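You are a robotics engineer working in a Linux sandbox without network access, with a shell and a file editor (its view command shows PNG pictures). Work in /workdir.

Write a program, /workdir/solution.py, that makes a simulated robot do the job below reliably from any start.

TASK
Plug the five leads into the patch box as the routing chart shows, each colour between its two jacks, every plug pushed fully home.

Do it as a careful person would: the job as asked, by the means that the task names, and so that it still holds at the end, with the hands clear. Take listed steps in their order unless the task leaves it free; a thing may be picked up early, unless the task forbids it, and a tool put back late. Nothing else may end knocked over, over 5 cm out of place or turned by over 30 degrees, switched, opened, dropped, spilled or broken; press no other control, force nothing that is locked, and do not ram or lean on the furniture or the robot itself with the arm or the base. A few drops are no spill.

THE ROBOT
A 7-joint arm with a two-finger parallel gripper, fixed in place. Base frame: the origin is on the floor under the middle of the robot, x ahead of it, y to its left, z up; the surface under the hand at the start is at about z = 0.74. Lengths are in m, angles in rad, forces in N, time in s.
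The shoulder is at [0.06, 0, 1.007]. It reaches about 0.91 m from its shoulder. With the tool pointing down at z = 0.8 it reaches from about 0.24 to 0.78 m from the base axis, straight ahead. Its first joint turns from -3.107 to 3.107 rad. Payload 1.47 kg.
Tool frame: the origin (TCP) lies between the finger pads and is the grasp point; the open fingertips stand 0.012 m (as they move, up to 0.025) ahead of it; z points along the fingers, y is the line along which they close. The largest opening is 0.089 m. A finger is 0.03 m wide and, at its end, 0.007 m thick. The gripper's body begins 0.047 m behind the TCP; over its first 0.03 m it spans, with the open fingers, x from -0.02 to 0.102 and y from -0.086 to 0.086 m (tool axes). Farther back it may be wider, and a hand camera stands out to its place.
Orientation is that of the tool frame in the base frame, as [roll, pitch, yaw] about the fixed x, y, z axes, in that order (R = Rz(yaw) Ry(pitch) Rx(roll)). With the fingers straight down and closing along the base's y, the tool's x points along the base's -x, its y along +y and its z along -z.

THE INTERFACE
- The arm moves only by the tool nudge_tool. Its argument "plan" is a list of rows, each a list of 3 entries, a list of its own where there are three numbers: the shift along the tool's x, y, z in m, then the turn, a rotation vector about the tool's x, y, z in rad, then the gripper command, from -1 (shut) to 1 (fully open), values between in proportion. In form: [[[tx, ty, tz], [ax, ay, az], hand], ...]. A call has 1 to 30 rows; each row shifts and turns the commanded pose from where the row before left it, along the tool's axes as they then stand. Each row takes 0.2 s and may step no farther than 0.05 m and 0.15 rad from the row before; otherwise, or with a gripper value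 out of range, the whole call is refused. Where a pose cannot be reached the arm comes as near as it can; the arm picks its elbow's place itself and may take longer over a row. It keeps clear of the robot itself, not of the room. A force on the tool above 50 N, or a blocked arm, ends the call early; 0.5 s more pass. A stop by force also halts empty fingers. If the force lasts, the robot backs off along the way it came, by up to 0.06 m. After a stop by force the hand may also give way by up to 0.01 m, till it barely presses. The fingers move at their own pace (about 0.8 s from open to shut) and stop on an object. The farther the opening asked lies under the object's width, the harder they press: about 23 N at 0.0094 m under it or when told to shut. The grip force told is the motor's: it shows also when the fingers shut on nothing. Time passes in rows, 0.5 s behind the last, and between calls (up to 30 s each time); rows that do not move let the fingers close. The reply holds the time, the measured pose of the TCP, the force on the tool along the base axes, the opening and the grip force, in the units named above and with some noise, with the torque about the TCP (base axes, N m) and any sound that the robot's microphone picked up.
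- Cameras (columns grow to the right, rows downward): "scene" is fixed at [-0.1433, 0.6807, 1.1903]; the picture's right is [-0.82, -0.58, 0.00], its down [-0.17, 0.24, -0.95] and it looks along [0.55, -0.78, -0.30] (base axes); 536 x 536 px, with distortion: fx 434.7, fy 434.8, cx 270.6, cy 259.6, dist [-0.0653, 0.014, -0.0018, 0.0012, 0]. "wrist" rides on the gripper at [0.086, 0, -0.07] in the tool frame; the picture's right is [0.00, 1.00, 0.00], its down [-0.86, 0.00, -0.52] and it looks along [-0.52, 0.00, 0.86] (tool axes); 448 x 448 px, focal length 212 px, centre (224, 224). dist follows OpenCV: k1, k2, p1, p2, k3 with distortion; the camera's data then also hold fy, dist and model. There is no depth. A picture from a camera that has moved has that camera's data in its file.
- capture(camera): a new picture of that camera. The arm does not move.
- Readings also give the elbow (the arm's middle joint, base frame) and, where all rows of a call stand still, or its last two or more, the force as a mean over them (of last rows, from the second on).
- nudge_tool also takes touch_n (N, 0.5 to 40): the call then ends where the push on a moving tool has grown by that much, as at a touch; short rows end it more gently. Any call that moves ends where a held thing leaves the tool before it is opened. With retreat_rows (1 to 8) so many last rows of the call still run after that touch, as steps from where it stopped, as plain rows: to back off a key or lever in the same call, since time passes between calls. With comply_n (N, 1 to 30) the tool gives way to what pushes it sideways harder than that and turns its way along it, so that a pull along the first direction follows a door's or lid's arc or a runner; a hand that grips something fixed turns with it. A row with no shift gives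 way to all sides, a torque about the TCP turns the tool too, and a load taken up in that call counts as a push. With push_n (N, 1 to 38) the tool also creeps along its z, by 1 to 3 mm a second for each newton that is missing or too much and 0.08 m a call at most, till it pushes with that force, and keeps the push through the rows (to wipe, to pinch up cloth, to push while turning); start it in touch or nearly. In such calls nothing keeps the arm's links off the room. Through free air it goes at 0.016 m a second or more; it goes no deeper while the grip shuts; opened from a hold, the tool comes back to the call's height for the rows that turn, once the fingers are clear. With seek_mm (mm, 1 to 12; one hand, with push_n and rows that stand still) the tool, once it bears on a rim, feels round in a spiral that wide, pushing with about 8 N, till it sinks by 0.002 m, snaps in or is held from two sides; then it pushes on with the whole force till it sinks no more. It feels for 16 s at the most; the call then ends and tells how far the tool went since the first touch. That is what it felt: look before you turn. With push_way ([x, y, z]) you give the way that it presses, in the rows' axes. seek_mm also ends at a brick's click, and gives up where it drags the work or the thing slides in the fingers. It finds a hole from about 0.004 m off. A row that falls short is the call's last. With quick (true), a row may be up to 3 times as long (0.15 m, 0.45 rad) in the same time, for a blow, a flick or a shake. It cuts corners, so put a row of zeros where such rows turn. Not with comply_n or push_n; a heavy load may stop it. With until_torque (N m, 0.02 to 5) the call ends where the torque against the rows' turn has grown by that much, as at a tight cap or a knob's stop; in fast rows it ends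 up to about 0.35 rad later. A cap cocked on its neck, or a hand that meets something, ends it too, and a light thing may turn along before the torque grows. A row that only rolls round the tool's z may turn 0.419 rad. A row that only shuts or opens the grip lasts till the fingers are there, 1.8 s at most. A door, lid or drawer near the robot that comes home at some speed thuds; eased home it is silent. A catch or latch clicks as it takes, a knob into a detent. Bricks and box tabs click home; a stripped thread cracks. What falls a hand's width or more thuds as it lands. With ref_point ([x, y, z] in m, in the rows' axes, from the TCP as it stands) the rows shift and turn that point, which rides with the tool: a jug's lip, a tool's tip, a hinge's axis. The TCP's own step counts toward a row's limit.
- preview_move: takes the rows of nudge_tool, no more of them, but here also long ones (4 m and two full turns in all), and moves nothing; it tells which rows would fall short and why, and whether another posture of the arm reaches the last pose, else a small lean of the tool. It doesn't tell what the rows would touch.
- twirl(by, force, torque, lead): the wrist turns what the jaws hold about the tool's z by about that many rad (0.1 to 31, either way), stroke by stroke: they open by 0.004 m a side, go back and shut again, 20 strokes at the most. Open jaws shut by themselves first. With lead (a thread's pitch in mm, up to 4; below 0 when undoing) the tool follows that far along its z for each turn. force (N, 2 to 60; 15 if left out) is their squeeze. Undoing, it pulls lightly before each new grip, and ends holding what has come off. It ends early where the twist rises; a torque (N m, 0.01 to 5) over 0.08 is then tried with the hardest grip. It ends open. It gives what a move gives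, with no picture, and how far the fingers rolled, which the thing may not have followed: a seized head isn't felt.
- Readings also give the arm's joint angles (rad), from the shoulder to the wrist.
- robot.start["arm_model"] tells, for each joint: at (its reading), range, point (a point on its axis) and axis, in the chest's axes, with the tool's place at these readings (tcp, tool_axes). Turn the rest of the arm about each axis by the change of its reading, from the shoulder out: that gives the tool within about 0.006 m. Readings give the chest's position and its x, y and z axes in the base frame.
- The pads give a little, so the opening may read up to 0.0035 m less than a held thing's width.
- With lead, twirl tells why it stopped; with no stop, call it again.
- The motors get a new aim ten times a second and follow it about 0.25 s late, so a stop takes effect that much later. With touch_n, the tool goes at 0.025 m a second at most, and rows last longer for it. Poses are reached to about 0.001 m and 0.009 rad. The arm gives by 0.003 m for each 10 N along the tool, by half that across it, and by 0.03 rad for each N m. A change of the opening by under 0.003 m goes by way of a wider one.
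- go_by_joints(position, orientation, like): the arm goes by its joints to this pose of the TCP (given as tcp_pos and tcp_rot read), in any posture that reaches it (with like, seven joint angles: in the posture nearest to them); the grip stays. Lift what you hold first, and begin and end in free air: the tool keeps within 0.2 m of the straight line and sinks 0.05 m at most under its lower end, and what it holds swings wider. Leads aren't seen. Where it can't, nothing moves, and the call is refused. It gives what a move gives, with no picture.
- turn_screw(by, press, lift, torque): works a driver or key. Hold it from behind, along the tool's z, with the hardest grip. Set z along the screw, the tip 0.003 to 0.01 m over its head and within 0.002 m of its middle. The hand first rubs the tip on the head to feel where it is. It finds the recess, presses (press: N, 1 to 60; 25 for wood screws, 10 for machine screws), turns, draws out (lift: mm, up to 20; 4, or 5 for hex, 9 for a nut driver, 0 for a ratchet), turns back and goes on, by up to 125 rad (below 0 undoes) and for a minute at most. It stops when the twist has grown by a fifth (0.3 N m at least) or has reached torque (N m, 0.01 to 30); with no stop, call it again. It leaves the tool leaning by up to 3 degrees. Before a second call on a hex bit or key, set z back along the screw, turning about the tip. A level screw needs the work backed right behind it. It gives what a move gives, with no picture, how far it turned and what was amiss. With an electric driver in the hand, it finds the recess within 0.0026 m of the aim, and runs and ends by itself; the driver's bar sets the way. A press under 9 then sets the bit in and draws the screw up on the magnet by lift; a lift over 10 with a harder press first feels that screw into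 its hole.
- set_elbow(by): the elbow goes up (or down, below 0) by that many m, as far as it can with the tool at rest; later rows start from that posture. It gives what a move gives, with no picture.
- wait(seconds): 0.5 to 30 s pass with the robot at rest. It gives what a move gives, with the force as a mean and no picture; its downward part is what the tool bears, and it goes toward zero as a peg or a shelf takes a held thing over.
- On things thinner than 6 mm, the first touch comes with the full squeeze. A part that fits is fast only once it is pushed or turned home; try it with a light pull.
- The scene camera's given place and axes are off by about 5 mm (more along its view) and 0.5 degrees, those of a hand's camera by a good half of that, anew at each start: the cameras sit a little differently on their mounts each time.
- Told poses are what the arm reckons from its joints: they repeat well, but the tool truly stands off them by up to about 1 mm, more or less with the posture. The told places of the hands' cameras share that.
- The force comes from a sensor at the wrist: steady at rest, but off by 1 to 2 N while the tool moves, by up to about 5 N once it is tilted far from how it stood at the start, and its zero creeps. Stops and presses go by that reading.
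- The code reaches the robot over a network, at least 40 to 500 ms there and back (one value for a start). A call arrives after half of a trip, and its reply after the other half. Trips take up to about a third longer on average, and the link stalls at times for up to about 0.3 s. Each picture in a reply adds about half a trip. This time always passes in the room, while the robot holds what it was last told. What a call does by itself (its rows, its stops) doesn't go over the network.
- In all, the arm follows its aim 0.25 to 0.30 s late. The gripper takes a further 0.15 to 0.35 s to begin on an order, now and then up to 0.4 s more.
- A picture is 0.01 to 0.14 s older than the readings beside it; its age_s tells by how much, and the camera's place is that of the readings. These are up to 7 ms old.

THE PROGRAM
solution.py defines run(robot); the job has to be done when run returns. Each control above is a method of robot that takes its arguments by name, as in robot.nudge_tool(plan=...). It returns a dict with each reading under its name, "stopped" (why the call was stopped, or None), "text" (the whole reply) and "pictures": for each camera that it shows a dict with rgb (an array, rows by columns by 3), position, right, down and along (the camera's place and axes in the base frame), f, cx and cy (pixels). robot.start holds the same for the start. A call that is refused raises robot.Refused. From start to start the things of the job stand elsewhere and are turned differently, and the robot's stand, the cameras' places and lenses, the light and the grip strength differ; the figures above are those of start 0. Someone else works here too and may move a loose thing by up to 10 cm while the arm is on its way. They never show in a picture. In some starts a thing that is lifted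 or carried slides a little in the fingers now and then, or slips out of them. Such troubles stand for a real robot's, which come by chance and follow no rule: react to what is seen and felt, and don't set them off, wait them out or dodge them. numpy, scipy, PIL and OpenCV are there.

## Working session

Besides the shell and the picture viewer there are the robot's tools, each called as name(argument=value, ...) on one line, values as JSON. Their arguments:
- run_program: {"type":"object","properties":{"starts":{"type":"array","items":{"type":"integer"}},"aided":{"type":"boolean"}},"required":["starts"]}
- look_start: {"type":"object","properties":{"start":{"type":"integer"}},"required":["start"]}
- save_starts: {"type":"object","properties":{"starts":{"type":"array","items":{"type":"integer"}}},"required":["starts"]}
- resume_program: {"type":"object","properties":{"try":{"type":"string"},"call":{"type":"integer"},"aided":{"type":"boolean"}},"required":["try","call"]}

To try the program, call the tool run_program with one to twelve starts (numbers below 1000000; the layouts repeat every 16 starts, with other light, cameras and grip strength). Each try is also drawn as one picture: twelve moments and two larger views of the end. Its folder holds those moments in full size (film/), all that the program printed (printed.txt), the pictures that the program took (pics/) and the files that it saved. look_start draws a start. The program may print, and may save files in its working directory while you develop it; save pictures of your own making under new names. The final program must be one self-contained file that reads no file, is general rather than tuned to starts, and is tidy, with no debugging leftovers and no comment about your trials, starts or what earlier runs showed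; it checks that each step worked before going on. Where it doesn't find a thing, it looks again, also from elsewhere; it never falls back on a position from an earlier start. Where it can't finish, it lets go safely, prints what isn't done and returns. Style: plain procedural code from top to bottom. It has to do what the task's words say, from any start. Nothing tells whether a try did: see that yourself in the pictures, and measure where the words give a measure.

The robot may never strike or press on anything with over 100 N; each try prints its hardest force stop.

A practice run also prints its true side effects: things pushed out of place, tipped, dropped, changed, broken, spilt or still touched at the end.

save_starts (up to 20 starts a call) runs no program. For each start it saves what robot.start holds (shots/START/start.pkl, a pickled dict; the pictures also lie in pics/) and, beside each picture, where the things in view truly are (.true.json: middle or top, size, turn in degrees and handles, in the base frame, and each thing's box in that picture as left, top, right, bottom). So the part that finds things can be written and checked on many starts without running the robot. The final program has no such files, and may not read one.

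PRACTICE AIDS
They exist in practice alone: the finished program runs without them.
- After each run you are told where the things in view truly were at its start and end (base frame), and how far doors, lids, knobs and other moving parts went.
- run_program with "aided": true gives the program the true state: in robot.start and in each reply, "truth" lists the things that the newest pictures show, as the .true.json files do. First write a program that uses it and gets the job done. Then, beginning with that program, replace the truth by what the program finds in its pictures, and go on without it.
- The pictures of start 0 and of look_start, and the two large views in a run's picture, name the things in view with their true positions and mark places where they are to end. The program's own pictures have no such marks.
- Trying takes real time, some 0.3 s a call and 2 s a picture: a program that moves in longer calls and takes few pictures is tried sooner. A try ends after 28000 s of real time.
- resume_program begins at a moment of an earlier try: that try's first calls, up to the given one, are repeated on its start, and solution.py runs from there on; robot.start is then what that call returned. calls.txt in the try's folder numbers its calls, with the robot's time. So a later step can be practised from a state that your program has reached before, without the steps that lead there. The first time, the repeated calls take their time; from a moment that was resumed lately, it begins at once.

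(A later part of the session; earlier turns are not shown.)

```bash
cd /workdir && sed -n 1,420p dev/work.py
```

```text
# ---------------------------------------------------------------- taking a plug

def grip_place(pose):
    return pose[:3] - GRIP_BACK * ahead(pose[3]) + GRIP_ABOVE * UP


def holding(job):
    return job.opening == 0 and job.widths[0] < job.reading["gripper_width"] < job.widths[1]


def grip_cost(job, pose):
    """How awkward a place is to grip at; from 1 on it is not worth trying."""
    place = grip_place(pose)
    radius = polar(place)[0]
    cost = 0.1 * radius + 30 * max(LEAST_RADIUS + 0.01 - radius, radius - farthest(place[2]) + 0.02, 0)
    cost += 100 * max(0.012 - clearance(job, place, tool_axes(pose[3])), 0)
    return cost + 0.3 * sum(np.linalg.norm(pose[:3] - other) < 0.015 for other in job.shunned)


def crowding(view, colour, pose):
    """How much lies beside a plug, where the fingers go, and across its barrel."""
    others = np.max([view.tints[other] for other in COLOURS if other != colour], axis=0)
    lengths = np.linspace(-0.017, 0.013, 16)
    beside = mean_round(view, np.maximum(others, view.tints[colour]), pose[None], lengths, np.r_[-26:-9:2, 10:27:2] * 0.001)
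    return float(beside[0] + 2 * mean_round(view, others, pose[None] + [0, 0, BARREL_RADIUS, 0, 0], lengths, [-0.002, 0, 0.002])[0])


def choose_plug(job, colour):
    """Looks closely at the loose plugs of a colour; gives the handiest one and the view of it, or None."""
    for effort in range(3):
        if effort:
            search(job, [colour], further=effort > 1)
        for known in sorted(job.loose[colour], key=lambda pose: grip_cost(job, pose)):
            view = look_down_at(job, known, known[2] - job.table + 0.15, known[3])
            if view:
                note_plugs(job, view, COLOURS)
                plugs = [(grip_cost(job, pose) + crowding(view, colour, pose), pose) for pose in job.loose[colour] if in_plain_view(view, pose[:3])]
                cost, pose = min(plugs, key=lambda plug: plug[0], default=(1, None))
                note('choose', effort=effort, known=known, plugs=plugs)
                if cost < 1:
                    return pose, view
    return None


def let_go(job):
    """Opens the fingers and lifts the hand clear."""
    set_opening(job, PLUG_OPENING)
    slide(job, job.pos + 0.02 * UP, step=0.007)
    slide(job, within_reach(job.pos + 0.06 * UP), step=0.02)


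def grip(job, pose, widths=PLUG_WIDTHS):
    """Lowers the fingers round a plug or a cable and shuts them; tells whether they hold it."""
    place = grip_place(pose)
    job.opening, job.widths, job.taken = PLUG_OPENING, widths, pose
    if not travel(job, place + 0.02 * UP, pose[3], step=0.02):
        return False
    feel(job, place, 0.0016)
    job.grip_above = job.pos[2] - pose[2]
    if job.grip_above < GRIP_ABOVE + 0.004:
        set_opening(job, 0.0)
    note('grip', above=job.pos[2] - place[2], width=job.reading['gripper_width'])
    if not holding(job):
        let_go(job)
    return holding(job)


def take_plug(job, colour):
    """Chooses a loose plug, checks its pose from just above it and takes it; tells whether it is held."""
    chosen = choose_plug(job, colour)
    if not chosen:
        job.misses[colour] = MOST_MISSES
        return False
    pose, view = chosen
    if travel(job, grip_place(pose) + 0.05 * UP, pose[3]):
        views = [view, look(job)]
        free, free_score = fit_plug(views, colour, [pose], [0.002, 0.002, 0.002, 0.05, 0.06])
        flat, flat_score = fit_plug(views[1:], colour, [pose], [0.002, 0.002, 0, 0.05, 0])
        note('take', colour=colour, first=pose, free=free, free_score=free_score, flat=flat, flat_score=flat_score)
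        if min(flat_score, free_score) > PLUG_SCORE and grip(job, free if free[2] > flat[2] + 0.003 else flat):
            job.loose[colour] = [other for other in job.loose[colour] if other is not pose]
            return True
    job.shunned.append(pose[:3])
    return False


def take_cable(job, colour):
    """Takes a lead whose plugs cannot be gripped by a free stretch of its cable; tells whether it is held."""
    note('CABLE', colour=colour)
    for place in [pose[:2] - 0.08 * ahead(pose[3])[:2] for pose in job.loose[colour]] + list(SEARCH_PLACES):
        view = look_down_at(job, place, 0.2, polar(place)[1] + 0.5)
        pose = next((pose for pose in find_cable(job, view, colour) if grip_cost(job, pose) < 0.3), None) if view else None
        if pose is not None:
            job.shunned.append(pose[:3])
            if travel(job, grip_place(pose) + 0.07 * UP, pose[3]) and grip(job, pose, CABLE_WIDTHS):
                return True
    return False


def draw_out(job, jack, place):
    """Pulls the held plug straight back out of a jack till the hand is level with a place; tells whether it came."""
    into = ahead(job.box.heading)
    target = within_reach(job.pos + ((place - job.pos) @ into) * into)
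    job.snapped.discard(jack)
    if holding(job) and any(slide(job, target, step=0.002, touch_n=JAM_FORCE) for _ in range(3)) and holding(job):
        job.filled.discard(jack)
        job.taken = np.array([*target, job.box.heading, 0.0])
        return True
    let_go(job)
    return False


def unplug(job, colour, jack):
    """Takes a plug out of its jack again, so that its lead can be laid out afresh; tells whether it is held."""
    note('UNPLUG', jack=jack)
    if not grip(job, seated_pose(job.box, jack)):
        return False
    if not draw_out(job, jack, entry_place(job, jack)):
        check_jack(job, colour, jack)
        return False
    return True


# ---------------------------------------------------------------- carrying a lead

def entry_place(job, jack, slid=0.0, tilt=0.0):
    """Where the hand, pitched to make up for the plug's tilt, holds it just in front of a jack."""
    middle = seated_pose(job.box, jack)[:3] - (PIN_LENGTH + ENTRY_GAP) * ahead(job.box.heading) + ENTRY_RAISE * UP
    return middle - tool_axes(job.box.heading, -tilt) @ [-GRIP_BACK - slid, 0, job.grip_above]


def hang_heading(job, point, jack):
    """A heading near the radial one, on that side of the last joint's stop from which the jack is reached."""
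    side = 1 if wrap(job.box.heading - polar(entry_place(job, jack))[1]) > 0.1 else -1
    return polar(point)[1] + 0.4 * side


def map_room(job):
    """Looks down on the desk and notes how much bare wood there is round each spot."""
    place = within_reach(from_frame(job.box, [0.0, -0.04, 0.42]))
    travel(job, place, polar(place)[1] + 0.3)
    view, grid = look(job), ground(job.table, ROOM_CELL)
    bare = (sample(view, bare_wood(view), grid) > 0.7) & (block_gap(job.box, BOX_BLOCKS, grid) > 0)
    job.room = cv2.distanceTransform(bare.astype(np.uint8), cv2.DIST_L2, 5) * ROOM_CELL


def drapes(job, colour):
    """The colours whose empty jacks this lead's cable would hang in front of, once both its plugs are in."""
    first, last = sorted(column for _, column in job.routing[colour])
    behind = {(0, column) for column in range(first, last + 1)} | {job.blocked.get(colour)}
    return [other for other, jacks in job.routing.items() if other != colour and behind & set(jacks) - job.filled]


def resting_pose(job, colour):
    """A free place for a plug to lie, pointing away from the lead's lower jack and within the cable's span of it."""
    lower, upper = job.routing[colour]
    grid = ground(job.table + BARREL_RADIUS, ROOM_CELL)
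    room = np.min([job.room] + [np.linalg.norm(grid - pose[:3], axis=2) - 0.04 for pose in sum(job.loose.values(), [])], axis=0)
    away = grid - from_frame(job.box, jack_local(lower) - [0.07, 0, 0])
    span, heading = np.linalg.norm(away, axis=2), np.arctan2(away[..., 1], away[..., 0])
    radius, bearing = polar(grid)
    winding_up = (heading - bearing) % (2 * np.pi) + bearing + wrap(job.box.heading - heading) - polar(entry_place(job, upper))[1]
    twisted = np.abs(winding_up - np.pi) > np.pi + CARRY_HELP
    in_front = np.clip((BOX_HALF_WIDTH + 0.1 - np.abs(to_frame(job.box, grid)[..., 1])) / 0.05, 0, 1)
    worth = np.minimum(room, 0.07) + 0.1 * np.minimum(room, 0.12) - 0.01 * twisted - 0.01 * np.abs(bearing - polar(job.pos)[1])
    worth -= np.maximum(0.09 - block_gap(job.box, BOX_BLOCKS, grid), 0) + 0.05 * in_front * bool(drapes(job, colour))
    worth -= np.maximum(np.maximum(span - CABLE_SPAN, 0.2 - span), 0) + np.maximum(np.maximum(radius - 0.5, 0.25 - radius), 0)
    best = np.unravel_index(np.argmax(worth), worth.shape)
    note('spot', spot=grid[best], local=to_frame(job.box, grid[best])[:2], room=room[best], span=span[best], twisted=twisted[best], heading=heading[best])
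    return np.array([*grid[best], heading[best], 0.0])


def carry(job, target, heading, pitch=0.0, elbow_help=CARRY_HELP):
    """Lifts the held thing clear of the box and takes it to a target; gives up where its cable is caught."""
    clear = within_reach(np.append(job.pos[:2], job.table + CARRY_HEIGHT))
    for _ in range(3):
        if not holding(job):
            break
        if job.pos[2] > clear[2] - 0.01 or slide(job, clear, touch_n=SNAG_FORCE):
            if travel(job, target, heading, pitch, 0.03, elbow_help, touch_n=SNAG_FORCE):
                return holding(job)
        note('SNAG', pos=job.pos, why=(job.reading['stopped'] or 'short')[:60])
        elbow_help *= bool(job.reading["stopped"])
    return False


def above(job, point):
    return np.append(point[:2], job.table + CARRY_HEIGHT)


def lay_lead(job, colour):
    """Lifts the lead till it hangs free, and lays its far plug down on the way to the lower jack; tells whether it did."""
    job.loose[colour], job.crossed = [], {pair: value for pair, value in job.crossed.items() if colour not in pair}
    pose, jack = resting_pose(job, colour), job.routing[colour][0]
    radius, bearing = polar(np.maximum(job.pos, [job.desk[:, 0].min() + 0.19, job.wall + 0.25, 0]))
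    top = SHOULDER * [1, 1, 0] + np.clip(radius, 0.38, 0.54) * ahead(bearing) + (job.table + HANG_LENGTH + 0.06) * UP
    tip = np.append(pose[:2], job.table) + 0.045 * ahead(pose[3])
    over = tip + HANG_BACK * ahead(hang_heading(job, tip, jack)) + HANG_LENGTH * UP
    if not carry(job, top, hang_heading(job, top, jack), HANG_PITCH, 0.15):
        return False
    for place, step in ((over + 0.06 * UP, 0.025), (over, 0.012), (over - 0.1 * (ahead(pose[3]) + UP), 0.018)):
        travel(job, place, hang_heading(job, place, jack), HANG_PITCH, step)
        if not holding(job):
            return False
    job.loose[colour] = [pose]
    return True


def draw_aside(job, colour):
    """Draws a half-plugged lead's slack out to the side, where its loop would otherwise lie on the robot's stand."""
    lower, upper = (jack_local(jack)[1] for jack in job.routing[colour])
    x, y, _ = from_frame(job.box, [-LOOP_REACH, (lower + upper) / 2, 0])
    if x < STAND_FRONT - 0.012 and abs(y) < STAND_HALF_WIDTH + 0.04:
        side = np.sign(to_frame(job.box, job.pos)[1] - lower)
        place = from_frame(job.box, [-0.04, lower + side * TAUT_SPAN, 0.07])
        note('ASIDE', side=side)
        carry(job, np.maximum(place, [job.desk[:, 0].min() + 0.05, job.wall + 0.12, 0]), job.box.heading + side * 1.3)


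def put_down(job, colour):
    """Lays what is held on a free spot of the desk, or else back where it came from, and lets go."""
    for pose in (resting_pose(job, colour), job.taken):
        note('PUTDOWN', pose=pose)
        if carry(job, above(job, pose), pose[3]):
            job.loose[colour].append(pose)
            break
    if holding(job):
        feel(job, np.append(job.pos[:2], job.table + BARREL_RADIUS + GRIP_ABOVE), 0.005)
    let_go(job)


# ---------------------------------------------------------------- plugging in

def seated_plugs(job):
    return [(colour, jack) for colour, jacks in job.routing.items() for jack in jacks if jack in job.filled]


def box_in_place(job, view):
    """Whether enough nuts and seated plugs show where they should; follows a slight shift of the box."""
    gaps = [seating(view, job.box, colour, jack) for colour, jack in seated_plugs(job)]
    box, _, nuts = fit_box([view], job.box, job.mount, MOUNT_DOUBT / 100, 0.006)
    note('boxcheck', agreeing=nuts, plugs=sum(gap is not None and gap < 0.004 for gap in gaps), shift=to_frame(job.box, box.origin), turn=box.heading - job.box.heading)
    if nuts >= 4 and np.linalg.norm(box.origin - job.box.origin) > 0.0015:
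        job.box = box
    return nuts + sum(gap is not None and gap < 0.004 for gap in gaps) >= 3


def find_hole(job, entry):
    """Slides the pin from just in front of a jack well into it, feeling round for its mouth if need be."""
    into = ahead(job.box.heading)
    for width in (6, 10):
        slide(job, entry + (ENTRY_GAP + PIN_LENGTH - 0.008) * into, step=0.002, touch_n=6)
        note('push1', short=ENTRY_GAP + PIN_LENGTH - (job.pos - entry) @ into)
        if holding(job) and (job.pos - entry) @ into < ENTRY_GAP + 0.014:
            send(job, [(job.pos, job.axes)] * 5, push_n=15, seek_mm=width, push_way=(job.axes.T @ into).tolist())
            job.pos, job.axes = measured(job)
            note('seek', short=ENTRY_GAP + PIN_LENGTH - (job.pos - entry) @ into)
        depth = (job.pos - entry) @ into
        if not holding(job) or depth > ENTRY_GAP + 0.011:
            return holding(job)
        slide(job, job.pos - depth * into, step=0.003)
    return False


def push_home(job, home, free, snaps):
    """Pushes the held plug on till it has snapped in and bears firmly, or jams; tells whether it snapped."""
    into = ahead(job.box.heading)
    advance = max((home - job.pos) @ into + 0.003, 0.004)
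    for _ in range(7):
        slide(job, job.pos + advance * into, step=0.002, touch_n=30)
        pressing, wanted = (free - force(job)) @ into, HOME_FORCE if job.snaps > snaps else JAM_FORCE
        note('push2', short=(home - measured(job)[0]) @ into, snaps=job.snaps - snaps, force=pressing)
        if pressing > wanted or not holding(job):
            break
        advance = np.clip((HOME_FORCE + 1.5 - pressing) / PUSH_STIFFNESS, 0.0015, 0.005)
    ease(job)
    return job.snaps > snaps


def insert(job, jack, entry):
    """Pushes the held plug into a jack till it snaps in, and lets go; one that jams is drawn out again."""
    into, free, snaps = ahead(job.box.heading), force(job), job.snaps
    if find_hole(job, entry) and push_home(job, entry + (ENTRY_GAP + PIN_LENGTH) * into, free, snaps):
        job.filled.add(jack)
        job.snapped.add(jack)
        let_go(job)
    else:
        note('NOSNAP', jack=jack)
        job.jammed = jack
        draw_out(job, jack, entry)


def plug_in(job, colour, jack):
    """Brings the held plug to a jack, checks the box's place and the plug's seat in the fingers, and inserts it."""
    if not carry(job, above(job, entry_place(job, jack)), job.box.heading):
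        return
    view = look(job)
    job.lost = not box_in_place(job, view)
    slid, tilt = plug_in_hand(view, colour, *measured(job), job.grip_above)
    note('inhand', slid=slid, tilt=np.degrees(tilt))
    if job.lost or abs(slid) > MOST_SLIDE or abs(tilt) > MOST_TILT:
        return
    tilt *= abs(tilt) > 0.04
    entry = entry_place(job, jack, slid, tilt)
    if (travel(job, above(job, entry) - 0.02 * UP, job.box.heading, -tilt, 0.02, 1.0) and feel(job, entry + 0.006 * UP, 0.005)
            and travel(job, entry, job.box.heading, -tilt, 0.004, 1.0) and holding(job)):
        look(job)  # dev
        insert(job, jack, entry)


def look_at_jack(job, colour, jack):
    """Notes whether a jack is filled and how far its plug stands out; gives that gap, or None if no plug shows."""
    place = grip_place(seated_pose(job.box, jack))
    for back, height, turn in ((0.0, 0.08, 0.0), (0.03, 0.1, 0.4), (-0.02, 0.1, -0.4)):
        travel(job, place + height * UP - back * ahead(job.box.heading), job.box.heading + turn, elbow_help=CARRY_HELP)
        view = look(job)
        gap = seating(view, job.box, colour, jack)
        note('seated', jack=jack, gap=gap)
        if gap is not None:
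            job.filled.add(jack)
            job.gaps[jack] = gap
            return gap
        if jack in dict(find_nuts(view, job.box, 0.004)):
            job.filled.discard(jack)
            job.snapped.discard(jack)
            break
    return None


def check_jack(job, colour, jack):
    """Looks at a jack, and inserts its plug anew if that is in but not home; tells whether the plug is home."""
    gap, pose = look_at_jack(job, colour, jack), seated_pose(job.box, jack)
    if gap is not None and not is_home(job, jack) and grip(job, pose - np.append(gap * ahead(pose[3]), [0, 0])):
        note('REPUSH', gap=gap)
        insert(job, jack, entry_place(job, jack))
        if holding(job):
            put_down(job, colour)
        else:
            look_at_jack(job, colour, jack)
    return is_home(job, jack)


def clear_jack(job, colour, jack):
    """Unplugs the upper end of the lead whose cable hangs before a jack, and lays it aside till that jack is filled."""
    pose = seated_pose(job.box, jack)
    travel(job, grip_place(pose) + 0.08 * UP, pose[3], elbow_help=CARRY_HELP)
    view = look(job)
    shares = {other: mean_round(view, view.tints[other], pose[None], np.linspace(-0.01, 0.023, 12), np.linspace(-0.01, 0.01, 9))[0]
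              for other, (_, upper) in job.routing.items() if other != colour and upper in job.filled}
    other = max(shares, key=shares.get, default=None)
    note('CLEAR', shares=list(shares.items()))
    if other and shares[other] > 0.03 and unplug(job, other, job.routing[other][1]):
        job.blocked[other] = jack
        put_down(job, other)


def is_home(job, jack):
    return jack in job.snapped and job.gaps.get(jack, 0) <= MOST_GAP


# ---------------------------------------------------------------- the job

def do_step(job, colour, jack):
    """Fetches a plug of the colour and plugs it into the jack; tells whether it is in."""
    unwind(job)
    if job.lost:
        get_bearings(job)
    anchors = [other for other in job.routing[colour] if other in job.filled]
    stuck = job.misses[colour] >= MOST_MISSES
    if job.misses[colour] or not anchors:
        map_room(job)
    if job.jammed == jack:
        job.jammed = None
        clear_jack(job, colour, jack)
    if stuck:
        jack, job.misses[colour] = job.routing[colour][0], 0
        held = unplug(job, colour, anchors[0]) if anchors else take_cable(job, colour)
    else:
        held = take_plug(job, colour)
    if not held:
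        return False
    look(job)  # dev
    if anchors and not stuck:
        draw_aside(job, colour)
        plug_in(job, colour, jack)
    elif lay_lead(job, colour) and job.widths == PLUG_WIDTHS:
        plug_in(job, colour, jack)
    if holding(job):
        put_down(job, colour)
        return False
    if job.opening == 0:
        let_go(job)
    check_jack(job, colour, jack)
    return jack in job.filled


def lies_on(job, upper, under):
    return job.crossed.get((under, upper), 0) > max(0.45, job.crossed.get((upper, under), 0))


def next_step(job):
    """The colour and jack to do next, or None: leads on top go first, and no cable is draped before an empty jack."""
    empty = {colour: [jack for jack in jacks if jack not in job.filled] for colour, jacks in job.routing.items()}
    pending = [colour for colour in COLOURS if empty[colour] and job.setbacks[colour] < MOST_SETBACKS]
    awaited = [other for colour in pending if len(empty[colour]) == 1 for other in drapes(job, colour)]

    def rank(colour):
        hindering = bool(drapes(job, colour))
        if len(empty[colour]) == 1:
            return 0.5 * hindering, 0
        covered = any(lies_on(job, other, colour) for other in COLOURS)
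        if colour in awaited and job.setbacks[colour] < 2:
            return 0.1 + 0.2 * covered + 0.1 * hindering, 0
        covering = any(lies_on(job, colour, other) for other in COLOURS)
        nearest = min([polar(pose[:3])[0] for pose in job.loose[colour]], default=1)
        return 2 + 2 * covered + hindering - 0.5 * covering + job.setbacks[colour] // 2, nearest

    colour = min(pending, key=rank, default=None)
```

```bash
cd /workdir && sed -n 420,470p dev/work.py && cat dev/survey.py dev/tail.py dev/res.py dev/faults.py dev/ed.py
```

```text
    colour = min(pending, key=rank, default=None)
    return colour and (colour, empty[colour][0])


def plug_all(job):
    """Works till a last look finds all plugs home, or no more can be done."""
    for _ in range(3):
        while step := next_step(job):
            colour = step[0]
            note('step', step=step)
            if do_step(job, *step):
                job.misses[colour] = 0
            else:
                job.misses[colour] += 1
                job.setbacks[colour] += 1
                note('FAILED', step=step)
        note('step', step=('inspect', (9, 9)))
        if all([check_jack(job, colour, jack) for colour, jack in sorted(seated_plugs(job), key=lambda plug: plug[1][::-1])]):
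            return


def finish(job):
    """Lifts the hand well clear and tells how the job stands."""
    place = within_reach(np.array([0.36, 0.05, job.table + 0.4]))
    travel(job, place, polar(place)[1] + 0.3)
    look(job)  # dev
    undone = [f"the {colour} plug is not home in {('lower', 'upper')[tier]} jack {column + 1}"
              for colour, jacks in job.routing.items() for tier, column in jacks if not is_home(job, (tier, column))]
    if undone or not job.routing:
        print("Not done:", "; ".join(undone) or "no lead is plugged in")
    else:
        print("All five leads are plugged in.")


def run(robot):
    job = new_job(robot)
    try:
        get_bearings(job)
        search(job, COLOURS)
        plug_all(job)
    except Stuck as reason:
        print("Cannot go on:", reason)
    finish(job)


# ---------------------------------------------------------------- getting to know the desk

def look_down_at(job, point, height, heading):
    """A picture from a height over the table, with the point well clear of the fingers; None if out of reach."""
    for lift in np.arange(0, 0.25, 0.03):
        rise = height + lift
        target = within_reach(np.append(point[:2], job.table + rise) + (CAMERA_BACK - 0.25 * (rise + 0.07)) * ahead(heading))
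        if clearance(job, target, tool_axes(heading)) > 0.02 and travel(job, target, heading):
            return look(job)
    return None


def note_desk(job, view):
    """Adds the bare wood in a view to the desk's outline; the wall stands at the desk's right end."""
    grid = ground(job.table, 0.01)
    wood = cv2.morphologyEx((sample(view, bare_wood(view), grid) > 0.5).astype(np.uint8), cv2.MORPH_OPEN, np.ones((3, 3)))
    _, labels, stats, _ = cv2.connectedComponentsWithStats(wood)
    seen = grid[(labels > 0) & (stats[labels, cv2.CC_STAT_AREA] > 60)][:, :2]
    if len(seen):
        job.desk = cv2.convexHull(np.vstack([job.desk, seen]).astype(np.float32)).reshape(-1, 2)
        job.wall = float(job.desk[:, 1].min())
    return grid, wood


def locate_box(job):
    """Looks down on the desk, from further places if need be, till the whole box shows; returns that view."""
    places = [(0.36, -0.06, 0.15), (0.34, 0.1, 0.2), (0.42, -0.05, 0.25), (0.3, -0.1, 0.0), (0.33, 0.22, 0.1)]
    best = (None, 0.0, None)
    for x, y, pitch in places:
        place = np.array([x, y, job.table + 0.48])
        travel(job, place, polar(place)[1] + 0.3, pitch)
        view = look(job)
        job.wood = view.wood
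        note_desk(job, view)
        best = max(best, (*spot_box(view, job.table), view), key=lambda found: found[1])
        if best[1] > 0.68:
            break
    if best[1] < 0.45:
        raise Stuck("the patch box was not found")
    job.box = best[0]
    return best[2]


def locate_chart(job):
    for x, y, turn, pitch in [(0.42, -0.04, 0.3, 0.55), (0.34, -0.1, 0.5, 0.6), (0.4, 0.0, 0.1, 0.75),
                              (0.36, 0.1, 0.15, 0.6), (0.4, -0.15, 0.4, 0.45), (0.3, 0.0, 0.3, 0.5)]:
        place = np.array([x, y, job.table + 0.43])
        travel(job, place, polar(place)[1] + turn, pitch)
        reading = read_chart(look(job), job.table)
        if reading:
            job.chart, routing = reading
            job.routing = job.routing or routing
            return
    raise Stuck("the routing chart could not be read")


def feel_table(job, view):
    """Touches a bare spot of the desk with the fingertips, for its height; tells whether it was felt."""
    grid, wood = note_desk(job, view)
    room = cv2.distanceTransform(wood, cv2.DIST_L2, 5) * 0.01
    radius, bearing = polar(grid)
    worth = np.minimum(room, 0.06) + np.minimum(block_gap(job.box, BOX_BLOCKS, grid), 0.08) - 0.03 * np.abs(bearing)
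    worth -= np.maximum(np.maximum(0.27 - radius, radius - 0.5), 0)
    spot = grid[np.unravel_index(np.argmax(worth), worth.shape)]
    job.opening = PLUG_OPENING
    if not travel(job, spot + 0.16 * UP, polar(spot)[1] + 0.3):
        return False
    felt = slide(job, spot + (FINGERTIP + 0.016) * UP, step=0.02) and not feel(job, spot + (FINGERTIP - 0.02) * UP, 0.0012)
    if felt:
        job.table = job.box.origin[2] = job.chart.origin[2] = job.pos[2] - FINGERTIP
    note('table', z=job.table)
    slide(job, spot + 0.14 * UP)
    return felt


def measure_box(job):
    """Fits the box's place and the camera's mount to close views of the jacks."""
    job.opening = FULL_OPENING
    views = []
    for number, (depth, left, height, turn) in enumerate([
            (-0.03, 0.0, 0.15, 0.5), (-0.05, -0.06, 0.125, 0.25), (-0.04, -0.14, 0.13, 0.0), (0.0, -0.15, 0.15, 1.0),
            (-0.04, -0.08, 0.14, 0.7), (-0.06, -0.1, 0.17, 0.2)]):
        place = within_reach(from_frame(job.box, [depth, left, height]))
        if travel(job, place, max(job.box.heading + turn, polar(place)[1])):
            views.append(look(job))
        if number >= 3 and views:
            box, mount, agreeing = fit_box(views, job.box, job.mount, MOUNT_DOUBT / (20 if job.filled else 1), 0.018)
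            if agreeing >= max(12 - len(job.filled), 5):
                job.box, job.mount = box, mount
                return True
    return False


def note_plugs(job, view, colours):
    """Brings the list of loose plugs up to date with what a view shows."""
    for colour in colours:
        seen = [pose for pose, _ in find_plugs(job, view, colour)]
        unseen = [pose for pose in job.loose[colour] if not in_plain_view(view, pose[:3])
                  and all(np.linalg.norm(pose[:3] - other[:3]) > 0.025 for other in seen)]
        job.loose[colour] = (seen + unseen)[:sum(jack not in job.filled for jack in job.routing[colour])]


def in_plain_view(view, point):
    column, row = project(view, point)
    return 25 < column < view.rgb.shape[1] - 25 and 20 < row < FINGER_ROW - 10


def search(job, colours, further=False):
    """Looks over the desk till all loose plugs of these colours are known, and notes which lead lies on which."""
    job.opening = PLUG_OPENING
    for colour in colours:
        job.loose[colour] = []
    job.crossed = {}
    for number, place in enumerate(SEARCH_PLACES):
        view = look_down_at(job, place, 0.34 if further else 0.25, polar(place)[1] + (1.5 if further else 0.5))
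        if view:
            note_desk(job, view)
            note_plugs(job, view, COLOURS)
            for pair, clearness in crossings(job, view).items():
                job.crossed[pair] = max(job.crossed.get(pair, 0.0), clearness)
        missing = [colour for colour in colours
                   if len(job.loose[colour]) < sum(jack not in job.filled for jack in job.routing[colour])]
        if not missing and (number >= 2 or len(colours) == 1):
            return


def get_bearings(job):
    """Finds the desk, the box and the chart, and reads the routing."""
    for _ in range(3):
        unwind(job)
        view = locate_box(job)
        locate_chart(job)
        job.felt = job.felt or feel_table(job, view)
        if job.felt and measure_box(job):
            job.lost = False
            return
    raise Stuck("the jacks were not found" if job.felt else "the desk was not felt")


def new_job(robot):
    job = SimpleNamespace(robot=robot, reading=robot.start, opening=FULL_OPENING, snaps=0, mount=np.zeros(6), wood=None,
                          table=ROUGH_TABLE, felt=False, lost=True, desk=np.zeros((0, 2)), wall=AREA_Y[0], box=None, chart=None,
                          routing={}, filled=set(), snapped=set(), crossed={}, loose={colour: [] for colour in COLOURS},
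                          setbacks=dict.fromkeys(COLOURS, 0), misses=dict.fromkeys(COLOURS, 0), shunned=[], room=None,
                          gaps={}, blocked={}, jammed=None, taken=None, widths=PLUG_WIDTHS, grip_above=GRIP_ABOVE)
    job.pos, job.axes = measured(job)
    return job


import pickle, traceback
LOG, DEV = [], SimpleNamespace(job=None, out=None, calls=0, pics=0)
def _fmt(v):
    if isinstance(v, np.ndarray): return str(np.round(v, 4).tolist())
    if isinstance(v, (float, np.floating)): return '%.4f' % v
    if isinstance(v, (tuple, list)): return '(' + ', '.join(_fmt(x) for x in v) + ')'
    return str(v)
def note(kind, **kw):
    LOG.append(dict(kind=kind, **kw))
    DEV.out.write('%5.0fs c%d p%d %s %s\n' % (DEV.job.reading['time'], DEV.calls, DEV.pics, kind, ' '.join('%s=%s' % (k, _fmt(v)) for k, v in kw.items()))); DEV.out.flush()
_run, _new_job = run, new_job
def new_job(robot):
    DEV.job = _new_job(robot); return DEV.job
def run(robot):
    DEV.out = open('out.txt', 'w')
    class R:
        start = robot.start
        Refused = robot.Refused
        def capture(self, camera):
            r = robot.capture(camera=camera); j = DEV.job; DEV.calls += 1; DEV.pics += 1
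            import sys
            LOG.append({'kind': 'pic', 'n': DEV.pics, 'call': DEV.calls, 'by': sys._getframe(2).f_code.co_name, 'pic': r['pictures'][camera], 'truth': r.get('truth'), 'mount': j.mount, 'wood': j.wood, 'box': j.box, 'chart': j.chart, 'filled': set(j.filled), 'table': j.table, 'cmd': (j.pos, j.axes),
                        'reading': {k: v for k, v in j.reading.items() if k not in ('pictures', 'truth')}}); return r
        def nudge_tool(self, **kw):
            r = robot.nudge_tool(**kw); DEV.calls += 1
            LOG.append({'kind': 'move', 'call': DEV.calls, 'opts': {k: v for k, v in kw.items() if k != 'plan'}, 'rows': len(kw['plan']), 'reading': {k: v for k, v in r.items() if k not in ('pictures', 'truth')}})
            if r['stopped'] and 'as much as was asked' not in r['stopped']: note('STOP', pos=r['tcp_pos'], why=r['stopped'][:150])
            if 'out of reach' in r['text']: note('SHORT', pos=r['tcp_pos'], why=r['text'].partition('as the arm can')[2][:130].replace('\n', ' '))
            if 'heard' in r['text'] and 'snap' not in r['text']: note('sound', what=r['text'].partition('heard')[2][:60].replace('\n', ' '))
            return r
        def __getattr__(self, name):
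            DEV.calls += 1; return getattr(robot, name)
    try:
        _run(R())
    except Exception:
        DEV.out.write(traceback.format_exc()); print('CRASH')
    finally:
        DEV.job.robot = None; DEV.job.reading = None
        pickle.dump((LOG, DEV.job), open('log.pkl', 'wb')); DEV.out.close()


def restore(robot, run, call):
    L, old = pickle.load(open('/workdir/runs/%s/log.pkl' % run, 'rb'))
    job = new_job(robot)
    e = [e for e in L if e['kind'] == 'pic' and e['call'] <= call + 1][-1]
    for k in ('mount', 'wood', 'box', 'chart', 'table'): setattr(job, k, e[k])
    job.filled = set(e['filled']); job.snapped = set(e['filled']); job.routing, job.desk, job.wall, job.felt, job.lost = old.routing, old.desk, old.wall, True, False
    job.opening = PLUG_OPENING
    return job


import sys as _sys
_plain_send, _plain_step = send, do_step
def send(job, poses, **options):
    if not hasattr(DEV, 'rng'): DEV.rng = np.random.default_rng(int(abs(job.pos @ [1e4, 1e5, 1e6]))); DEV.drops = 0
    names, f = [], _sys._getframe()
    while f: names.append(f.f_code.co_name); f = f.f_back
    if holding(job) and len(poses) > 1 and ('carry' in names or 'lay_lead' in names or 'plug_in' in names) and 'insert' not in names and DEV.drops < 3 and DEV.rng.random() < 0.06:
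        DEV.drops += 1
        _plain_send(job, poses[:1 + DEV.rng.integers(len(poses))])
        note('DROP', pos=job.pos, local=to_frame(job.box, job.pos), where=[n for n in names if n in ('carry', 'lay_lead', 'plug_in', 'draw_aside', 'put_down')])
        job.opening = 0.03; _plain_send(job, [(job.pos, job.axes)])
        job.opening = 0.0; _plain_send(job, [(job.pos, job.axes)])
        job.reading['stopped'] = 'the held thing left'
        return False
    return _plain_send(job, poses, **options)
def do_step(job, colour, jack):
    if DEV.rng.random() < 0.06:
        a = DEV.rng.random() * 6.28; d = DEV.rng.uniform(0.02, 0.1)
        job.box = SimpleNamespace(origin=job.box.origin + d * ahead(a), heading=job.box.heading + DEV.rng.normal() * 0.1)
        note('BOXSHIFT', d=d, a=a)
    if DEV.rng.random() < 0.1:
        shift = 0.1 * ahead(DEV.rng.random() * 6.28)
        job.loose[colour] = [p + np.append(shift, [0, 0]) for p in job.loose[colour]]
        note('LEADSHIFT', shift=shift)
    return _plain_step(job, colour, jack)
def sub(f,a,b,n=1):
    f='/workdir/dev/%s.py'%f
    s=open(f).read(); assert s.count(a)>=1,(f,a); assert n==0 or s.count(a)==n,(f,a,s.count(a)); open(f,'w').write(s.replace(a,b))
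def func(f,name,new):
    f='/workdir/dev/%s.py'%f
    s=open(f).read(); i=s.index('def %s('%name); j=s.find('\n\n\n',i); j=len(s)-1 if j<0 else j
    open(f,'w').write(s[:i]+new.strip('\n')+s[j:])
```

```bash
cd /workdir && cat dev/vision.py
```

```text
# ---------------------------------------------------------------- pictures

def chroma(rgb):
    logs = np.log(cv2.GaussianBlur(rgb.astype(np.float32), (0, 0), 0.6) + 6)
    return np.dstack([logs[..., 0] - logs[..., 1], logs[..., 2] - logs[..., 1]])


def remount(view, mount):
    """The view with the camera shifted and turned on its mount, in the camera's own axes."""
    told = np.column_stack([view.told[name] for name in ("right", "down", "along")])
    moved = SimpleNamespace(**vars(view))
    moved.position = view.told["position"] + told @ mount[:3]
    moved.axes = told @ Rotation.from_rotvec(mount[3:]).as_matrix()
    return moved


def make_view(picture, mount, wood):
    rgb = np.asarray(picture["rgb"])
    view = SimpleNamespace(told=picture, rgb=rgb, f=picture["f"], centre=np.array([picture["cx"], picture["cy"]]) - 0.5,
                           light=np.log(rgb.astype(np.float32).mean(axis=2) + 6), chroma=chroma(rgb))
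    view = remount(view, mount)
    view.wood = wood_chroma(view) if wood is None else wood
    view.tints = {name: share(view, name) for name in TINTS}
    return view


def look(job):
    return make_view(job.robot.capture(camera="wrist")["pictures"]["wrist"], job.mount, job.wood)


def project(view, points):
    local = (points - view.position) @ view.axes
    return view.centre + view.f * local[..., :2] / np.maximum(local[..., 2:], 1e-3)


def ray(view, pixel):
    way = view.axes @ np.append((np.asarray(pixel) - view.centre) / view.f, 1.0)
    return way / np.linalg.norm(way)


def sample(view, image, points, outside=0.0):
    """The picture's values at points of the room, given as rows by columns by 3."""
    pixels = project(view, points).astype(np.float32)
    return cv2.remap(image, pixels[..., 0], pixels[..., 1], cv2.INTER_LINEAR, borderValue=float(outside))


def above_fingers(image):
    clear = image.astype(np.float32)
    clear[FINGER_ROW:] = 0
    return clear


def ground(height, cell):
    """A level grid over the work area: x grows with the row, y with the column."""
    x, y = np.meshgrid(np.arange(*AREA_X, cell), np.arange(*AREA_Y, cell), indexing="ij")
    return np.dstack([x, y, np.full_like(x, height)])


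def wood_chroma(view):
    """The commonest warm colour at the table's height; all other colours are judged against it."""
    seen = sample(view, above_fingers(view.chroma), ground(ROUGH_TABLE, 0.005)).reshape(-1, 2)
    warmth = seen[:, 0] - seen[:, 1]
    return np.median(seen[warmth >= 0.75 * np.percentile(warmth, 97)], axis=0)


def share(view, name):
    """How far each pixel's colour has gone from the wood's toward a named colour, 0 to 1."""
    goal, floor = np.array(TINTS[name]), TINT_FLOOR.get(name, 0.0)
    size = np.linalg.norm(goal)
    shift = view.chroma - view.wood
    along = shift @ goal / size
    aside = np.abs(shift[..., 0] * goal[1] - shift[..., 1] * goal[0]) / size
    gate = np.clip((0.06 + 0.42 * along - aside) / 0.06, 0, 1)
    return (np.clip((along / size - floor) / (1 - floor) / 0.78, 0, 1) * gate).astype(np.float32)


def bare_wood(view):
    return above_fingers(np.linalg.norm(cv2.GaussianBlur(view.chroma, (0, 0), 1.2) - view.wood, axis=2) < 0.1)


# ---------------------------------------------------------------- the patch box

def jack_local(jack):
    """A jack's mouth in the box's frame, whose origin is the foot of the middle of its front."""
    tier, column = jack
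    return np.array([TIER_FRONT[tier], (3 - column) * JACK_PITCH, JACK_HEIGHT[tier]])


def surface_height(box, points):
    """How high the table or the box's decks reach under the points."""
    local = to_frame(box, points)
    inside = (np.abs(local[..., 1]) < BOX_HALF_WIDTH) & (local[..., 0] > 0) & (local[..., 0] < BOX_DEPTH)
    return box.origin[2] + inside * np.where(local[..., 0] > TIER_FRONT[1], TIER_TOP[1], TIER_TOP[0])


def spot_box(view, table):
    """Finds the box from above by its two grey decks, each with a white label strip; also gives a score."""
    cell = 0.004
    grey = above_fingers(view.tints["grey"])
    around = cv2.morphologyEx(view.light, cv2.MORPH_OPEN, np.ones((25, 25), np.uint8))
    white = grey * np.clip((view.light - around - 0.25) / 0.3, 0, 1)
    wood = bare_wood(view)
    grids = [ground(table + top, cell) for top in TIER_TOP]
    maps = [[sample(view, image, grid) for image in (white, grey - white - wood)] for grid in grids]
    dx, dy = np.mgrid[-70:71, -70:71] * cell
    best = (0.0, None)
    for heading in np.radians(np.arange(-60, 61, 2)):
        depth = dx * np.cos(heading) + dy * np.sin(heading)
        wide = np.abs(dy * np.cos(heading) - dx * np.sin(heading)) < BOX_HALF_WIDTH
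        score = 0
        for (strips, decks), front, back in zip(maps, TIER_FRONT, (TIER_FRONT[1], BOX_DEPTH)):
            for image, near, far in ((strips, front + 0.003, front + 0.022), (decks, front + 0.026, back)):
                kernel = (wide & (depth > near) & (depth < far)).astype(np.float32)
                score = score + cv2.filter2D(image, -1, kernel / kernel.sum() / 4, borderType=cv2.BORDER_CONSTANT)
        peak = np.unravel_index(np.argmax(score), score.shape)
        if score[peak] > best[0]:
            best = (score[peak], SimpleNamespace(origin=np.append(grids[0][peak][:2], table), heading=heading))
    return best[1], best[0]


def nut_template():
    y, x = np.mgrid[-76:77, -76:77] * NUT_CELL / 3
    flats = np.max([np.abs(x * np.sin(a) + y * np.cos(a)) for a in (0, np.pi / 3, -np.pi / 3)], axis=0)
    nut = np.where(np.hypot(x, y) < 0.0036, -0.8, flats < 0.0075).astype(np.float32)
    return cv2.GaussianBlur(cv2.resize(nut, (51, 51), interpolation=cv2.INTER_AREA), (0, 0), 1.5)


def find_nuts(view, box, reach):
    """The pixels of the jacks' hex nuts that show within reach of where they are expected."""
    template, span = nut_template(), int(reach / NUT_CELL)
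    rows, columns = np.mgrid[-span - 25:span + 26, -span - 25:span + 26] * NUT_CELL
    patch = np.dstack([np.zeros_like(rows), columns, rows])
    found = []
    for jack in JACKS:
        face = sample(view, view.light, from_frame(box, jack_local(jack) + patch), view.light.mean())
        fit = cv2.matchTemplate(np.exp(face), template, cv2.TM_CCOEFF_NORMED)
        i, j = np.unravel_index(np.argmax(fit), fit.shape)
        if fit[i, j] > 0.72 and 0 < min(i, j) and max(i, j) < 2 * span:
            di, dj = (0.5 * (a - c) / (a - 2 * b + c - 1e-9) for a, b, c in (fit[i - 1:i + 2, j], fit[i, j - 1:j + 2]))
            offset = np.array([0, j + dj - span, i + di - span]) * NUT_CELL
            found.append((jack, project(view, from_frame(box, jack_local(jack) + offset))))
    return found


def fit_box(views, box, mount, mount_doubt, reach):
    """Fits the box's place and the camera's mount to the nuts seen; also tells how many agree."""
    def unpack(x):
        return SimpleNamespace(origin=np.append(x[:2], box.origin[2]), heading=x[2]), x[3:]

    def misses(x, sightings):
        guess, shift = unpack(x)
        return np.vstack([project(remount(view, shift), from_frame(guess, [jack_local(jack) for jack, _ in nuts]))
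                          - [pixel for _, pixel in nuts] for view, nuts in sightings])

    def cost(x, sightings):
        return np.concatenate([misses(x, sightings).ravel(), 0.3 * (x - prior) / doubt])

    x = prior = np.concatenate([box.origin[:2], [box.heading], mount])
    doubt = np.concatenate([[reach, reach, 4 * reach], mount_doubt])
    for radius in (reach, 0.004):
        guess, shift = unpack(x)
        sightings = [(view, find_nuts(remount(view, shift), guess, radius)) for view in views]
        sightings = [(view, nuts) for view, nuts in sightings if nuts]
        if not sightings:
            return box, mount, 0
        x = least_squares(cost, x, args=(sightings,), loss="soft_l1", f_scale=0.5, x_scale=doubt).x
    return *unpack(x), int(np.sum(np.linalg.norm(misses(x, sightings), axis=1) < 1.2))


# ---------------------------------------------------------------- the chart

def sheet_corners(view):
    """Bright four-sided patches in the picture, which shows the room upside down."""
    blue = cv2.GaussianBlur(view.rgb[..., 2], (0, 0), 0.8)
    for level in np.percentile(blue, 99.5) * np.arange(0.9, 0.45, -0.05):
        for outline in cv2.findContours((blue > level).astype(np.uint8), cv2.RETR_EXTERNAL, cv2.CHAIN_APPROX_NONE)[0]:
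            hull = cv2.convexHull(outline)
            if cv2.contourArea(outline) < 3000 or len(hull) < 4:
                continue
            corners = cv2.approxPolyN(hull, 4).reshape(-1, 2).astype(np.float32)
            if len(corners) == 4 and cv2.contourArea(outline) > 0.85 * cv2.contourArea(corners):
                rows = corners[np.argsort(-corners[:, 1])]
                yield np.vstack([rows[:2][np.argsort(-rows[:2, 0])], rows[2:][np.argsort(rows[2:, 0])]])


def read_chart(view, table):
    """The chart's place and, for each colour, its lower and upper jack; None if it cannot be read."""
    def place(x):
        return SimpleNamespace(origin=np.array([x[0], x[1], table]), heading=x[2])

    for corners in sheet_corners(view):
        sight = ray(view, corners.mean(axis=0))
        guess = [*(view.position + 0.5 * sight)[:2], np.arctan2(sight[1], sight[0])]
        fit = least_squares(lambda x: (project(view, from_frame(place(x), SHEET)) - corners).ravel(), guess)
        if np.abs(fit.fun).max() > 5:
            continue
        unit = cv2.getPerspectiveTransform(np.float32([[0, 0], [1, 0], [1, 1], [0, 1]]), corners)
        dots = cv2.perspectiveTransform(np.float32([[(x, y) for x in DOT_COLUMNS] for y in DOT_ROWS]), unit)
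        marks = {colour: cv2.remap(cv2.blur(view.tints[colour], (3, 3)), dots[..., 0], dots[..., 1], cv2.INTER_LINEAR) > 0.45
                 for colour in COLOURS}
        if all((mark.sum(axis=1) == 1).all() for mark in marks.values()) and sum(marks.values()).max() == 1:
            return place(fit.x), {colour: [(tier, int(mark[tier].argmax())) for tier in (0, 1)] for colour, mark in marks.items()}
    return None


# ---------------------------------------------------------------- plugs

def plug_score(view, colour, middles, ways):
    """How well plugs with these barrel middles, pointing these ways, match the picture; about 1 at best."""
    middles, ways = middles[:, None], ways[:, None]
    side = np.cross(ways, view.position - middles)
    side /= np.linalg.norm(side, axis=2, keepdims=True)
    front = np.cross(side, ways)

    def mean(image, lengths, radius, angles):
        s, a = (grid.reshape(1, -1, 1) for grid in np.meshgrid(lengths, np.radians(angles)))
        points = middles + s * ways + radius * (np.cos(a) * front + np.sin(a) * side)
        return sample(view, image, points).mean(axis=1)

    tint, grey = view.tints[colour], view.tints["grey"]
    half = BARREL_LENGTH / 2
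    barrel, arc = np.linspace(-half + 0.003, half - 0.003, 7), [-35, 0, 35]
    boot, collar = np.linspace(-half - 0.009, -half - 0.004, 3), [half + 0.0015, half + 0.003]
    pin = np.linspace(half + 0.009, TIP_AHEAD - 0.004, 5)
    inside = 0.4 * mean(tint, barrel, BARREL_RADIUS, [-55, -20, 20, 55]) + 0.3 * mean(tint, barrel, BARREL_RADIUS - 0.001, [-90, 90])
    inside += 0.3 * mean(tint, [-half + 0.001, half - 0.0012], BARREL_RADIUS, arc)
    beyond = 0.4 * mean(tint, barrel, BARREL_RADIUS + 0.0015, [-90, 90]) + 0.15 * mean(tint, [half + 0.0012], BARREL_RADIUS, arc)
    beyond += 0.15 * mean(tint, boot, 0.003, arc)
    metal = 0.5 * mean(grey, pin, 0.003, [-20, 20]) + 0.5 * mean(grey, boot, 0.003, arc)
    contrast = mean(view.light, collar, BARREL_RADIUS, arc) - mean(view.light, boot, 0.003, arc)
    return 0.7 * (inside - beyond) + 0.15 * metal + 0.15 * np.clip(contrast / 0.6, -1, 1)


def pointing(poses):
    heading, rise = poses[..., 3], poses[..., 4]
    return np.stack([np.cos(heading) * np.cos(rise), np.sin(heading) * np.cos(rise), np.sin(rise)], axis=-1)


def fit_plug(views, colour, starts, spread):
    """The best pose (x, y, z of the barrel's middle, heading, rise) near the starts, and its score."""
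    def scores(poses):
        return np.mean([plug_score(view, colour, poses[:, :3], pointing(poses)) for view in views], axis=0)

    random = np.random.default_rng(0)
    poses = np.asarray(starts, float)
    for shrink in 0.72 ** np.arange(11):
        elite = poses[np.argsort(-scores(poses))[:10]]
        steps = random.normal(size=(160, 5)) * spread * shrink
        poses = np.vstack([elite, elite[random.integers(len(elite), size=160)] + steps])
    values = scores(poses)
    return poses[np.argmax(values)], float(values.max())


def resting_point(view, pixel, box):
    """Where the barrel of a plug seen at the pixel lies, if it rests on a deck or on the table."""
    way = ray(view, pixel)
    for top in (TIER_TOP[1], TIER_TOP[0], 0.0):
        level = box.origin[2] + top
        point = view.position + way * (level + BARREL_RADIUS - view.position[2]) / min(way[2], -0.05)
        if surface_height(box, point) >= level - 1e-6:
            return point
    return point


def seated_pose(box, jack):
    middle = from_frame(box, jack_local(jack) - [TIP_AHEAD - PIN_LENGTH, 0, 0])
    return np.array([*middle, box.heading, 0.0])


def loose_tint(job, view, colour):
    """A colour's share of each pixel, leaving out the chart and the plugs that are in their jacks."""
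    tint = view.tints[colour].copy()
    sheet = from_frame(job.chart, SHEET)
    patch = sheet[0] + np.array([(a * (sheet[1] - sheet[0]) + b * (sheet[3] - sheet[0]))
                                 for a in np.linspace(0, 1, 15) for b in np.linspace(0, 1, 9)])
    patches = [patch[(patch - view.position) @ view.axes[:, 2] > 0.03]]
    for jack in job.routing[colour]:
        if jack in job.filled:
            corners = [(x, y, z) for x in (-0.043, 0) for y in (-0.009, 0.009) for z in (-0.009, 0.009)]
            patches.append(from_frame(job.box, jack_local(jack) + corners))
    for points in patches:
        if len(points) > 2 and np.all((points - view.position) @ view.axes[:, 2] > 0.02):
            cv2.fillConvexPoly(tint, cv2.convexHull(project(view, points).astype(np.int32)), 0)
    return tint


def find_plugs(job, view, colour):
    """The poses of the loose plugs of a colour that lie in the picture, each with a score, the best first."""
    thickness = cv2.distanceTransform((loose_tint(job, view, colour) > 0.55).astype(np.uint8), cv2.DIST_L2, 5)
    plugs = []
    for _ in range(14):
        row, column = np.unravel_index(np.argmax(thickness), thickness.shape)
        if thickness[row, column] < 1.9:
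            break
        point = resting_point(view, (column, row), job.box)
        scale = view.f / max((point - view.position) @ view.axes[:, 2], 0.03)
        thick = thickness[row, column] / scale
        cv2.circle(thickness, (int(column), int(row)), int(0.013 * scale) + 2, 0, -1)
        known = any(np.linalg.norm(pose[:3] - point) < 0.018 for pose, _ in plugs)
        if known or not 0.0033 < thick < 0.014 or polar(point)[0] > 0.85 or point[0] < AREA_X[0]:
            continue
        starts = [[*(point + shift * ahead(heading)), heading, 0]
                  for heading in np.radians(np.arange(0, 360, 10)) for shift in np.linspace(-0.012, 0.012, 7)]
        pose, score = fit_plug([view], colour, starts, [0.002, 0.002, 0, 0.1, 0])
        if score > PLUG_SCORE and all(np.linalg.norm(pose[:3] - other[:3]) > 0.011 for other, _ in plugs):
            plugs.append((pose, score))
    return sorted(plugs, key=lambda plug: -plug[1])


def mean_round(view, image, poses, lengths, offsets):
    """The picture's mean over a level patch round each pose: so far along its heading, and so far aside."""
    along, aside = (grid.reshape(1, -1, 1) for grid in np.meshgrid(lengths, offsets))
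    headings = poses[:, None, 3]
    return sample(view, image, poses[:, None, :3] + along * ahead(headings) + aside * ahead(headings + np.pi / 2)).mean(axis=1)


def find_cable(job, view, colour):
    """Poses for gripping straight, free stretches of a cable on the desk; those near a plug come first."""
    tint, grid = above_fingers(loose_tint(job, view, colour)), ground(job.table + CABLE_RADIUS, 0.003)
    spots = grid[sample(view, tint, grid) > 0.6][:800]
    if not len(spots):
        return []
    poses = np.array([[*spot, heading, 0] for spot in spots for heading in np.radians(np.arange(0, 360, 10))])
    lengths = np.linspace(-0.018, 0.018, 9)
    clear = mean_round(view, tint, poses, lengths, [0]) * mean_round(view, bare_wood(view), poses, lengths, np.r_[-20:-7:4, 8:21:4] * 0.001) ** 3
    from_plug = np.min([np.linalg.norm(poses[:, :3] - plug[:3], axis=1) for plug in job.loose[colour]] + [np.ones(len(poses))], axis=0)
    order = np.argsort(3 * np.abs(from_plug - 0.08) - clear)
    return poses[order[clear[order] > 0.5]] + [0, 0, BARREL_RADIUS - CABLE_RADIUS - 0.001, 0, 0]


def crossings(job, view):
    """For each (lower, upper) pair of colours, how clearly the upper lead cuts through the lower one's line."""
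    cell = 0.0015
    grid = ground(job.table + 0.004, cell)
    sharp = (grid - view.position) @ view.axes[:, 2] < 0.42
    maps = {colour: sharp * sample(view, above_fingers(loose_tint(job, view, colour)), grid) for colour in COLOURS}
    found = {}
    for lower, line in maps.items():
        spots = np.argwhere(sum(maps.values()) - line > 0.3).astype(np.float32)
        if not len(spots):
            continue
        bridged = np.zeros(len(spots))
        for angle in np.radians(np.arange(0, 180, 10)):
            places = spots[:, None] + np.arange(-15, 16)[:, None] * np.float32([np.cos(angle), np.sin(angle)])
            along = cv2.remap(line, places[..., 1].astype(np.float32), places[..., 0].astype(np.float32), cv2.INTER_LINEAR)
            for gap in (3, 6, 9):
                sides = np.minimum(along[:, 9 - gap:16 - gap].mean(axis=1), along[:, 15 + gap:22 + gap].mean(axis=1))
                bridged = np.maximum(bridged, sides - along[:, 14:17].mean(axis=1))
        for upper in COLOURS:
            if upper != lower:
                found[lower, upper] = float(np.minimum(bridged, maps[upper][tuple(spots.astype(int).T)]).max())
    return found


def seating(view, box, colour, jack):
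    """How far a plug stands out of its jack; None if it does not show there."""
    gaps, way = np.arange(-0.004, PIN_LENGTH, 0.0005), ahead(box.heading)
    scores = plug_score(view, colour, seated_pose(box, jack)[:3] - gaps[:, None] * way, np.tile(way, (len(gaps), 1)))
    return float(gaps[np.argmax(scores)]) if scores.max() > SEATED_SCORE else None


def plug_in_hand(view, colour, pos, axes, grip_above):
    """How far the held plug has slid forward and tipped up: its barrel looks the longer, the more it rises."""
    lengths = np.arange(-0.042, 0.05, 0.00025)
    along, aside = np.meshgrid(lengths, np.linspace(-0.002, 0.002, 9), indexing="ij")
    ridge = pos + np.dstack([-GRIP_BACK - along, aside, np.full_like(along, grip_above - BARREL_RADIUS)]) @ axes.T
    vivid = sample(view, view.chroma, ridge).mean(axis=1) @ np.subtract(TINTS[colour], TINTS["grey"])
    edge = np.convolve(np.pad(vivid, 12, "edge"), np.sign(np.arange(12, -13, -1)), "valid")
    span = lengths - lengths[:, None]
    fit = np.where((span > 0.022) & (span < 0.05), edge[:, None] - edge, 0)
    rear, front = lengths[list(np.unravel_index(np.argmax(fit), fit.shape))] - HELD_ENDS
    return (front + rear) / 2, (front - rear) / HELD_STRETCH
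```

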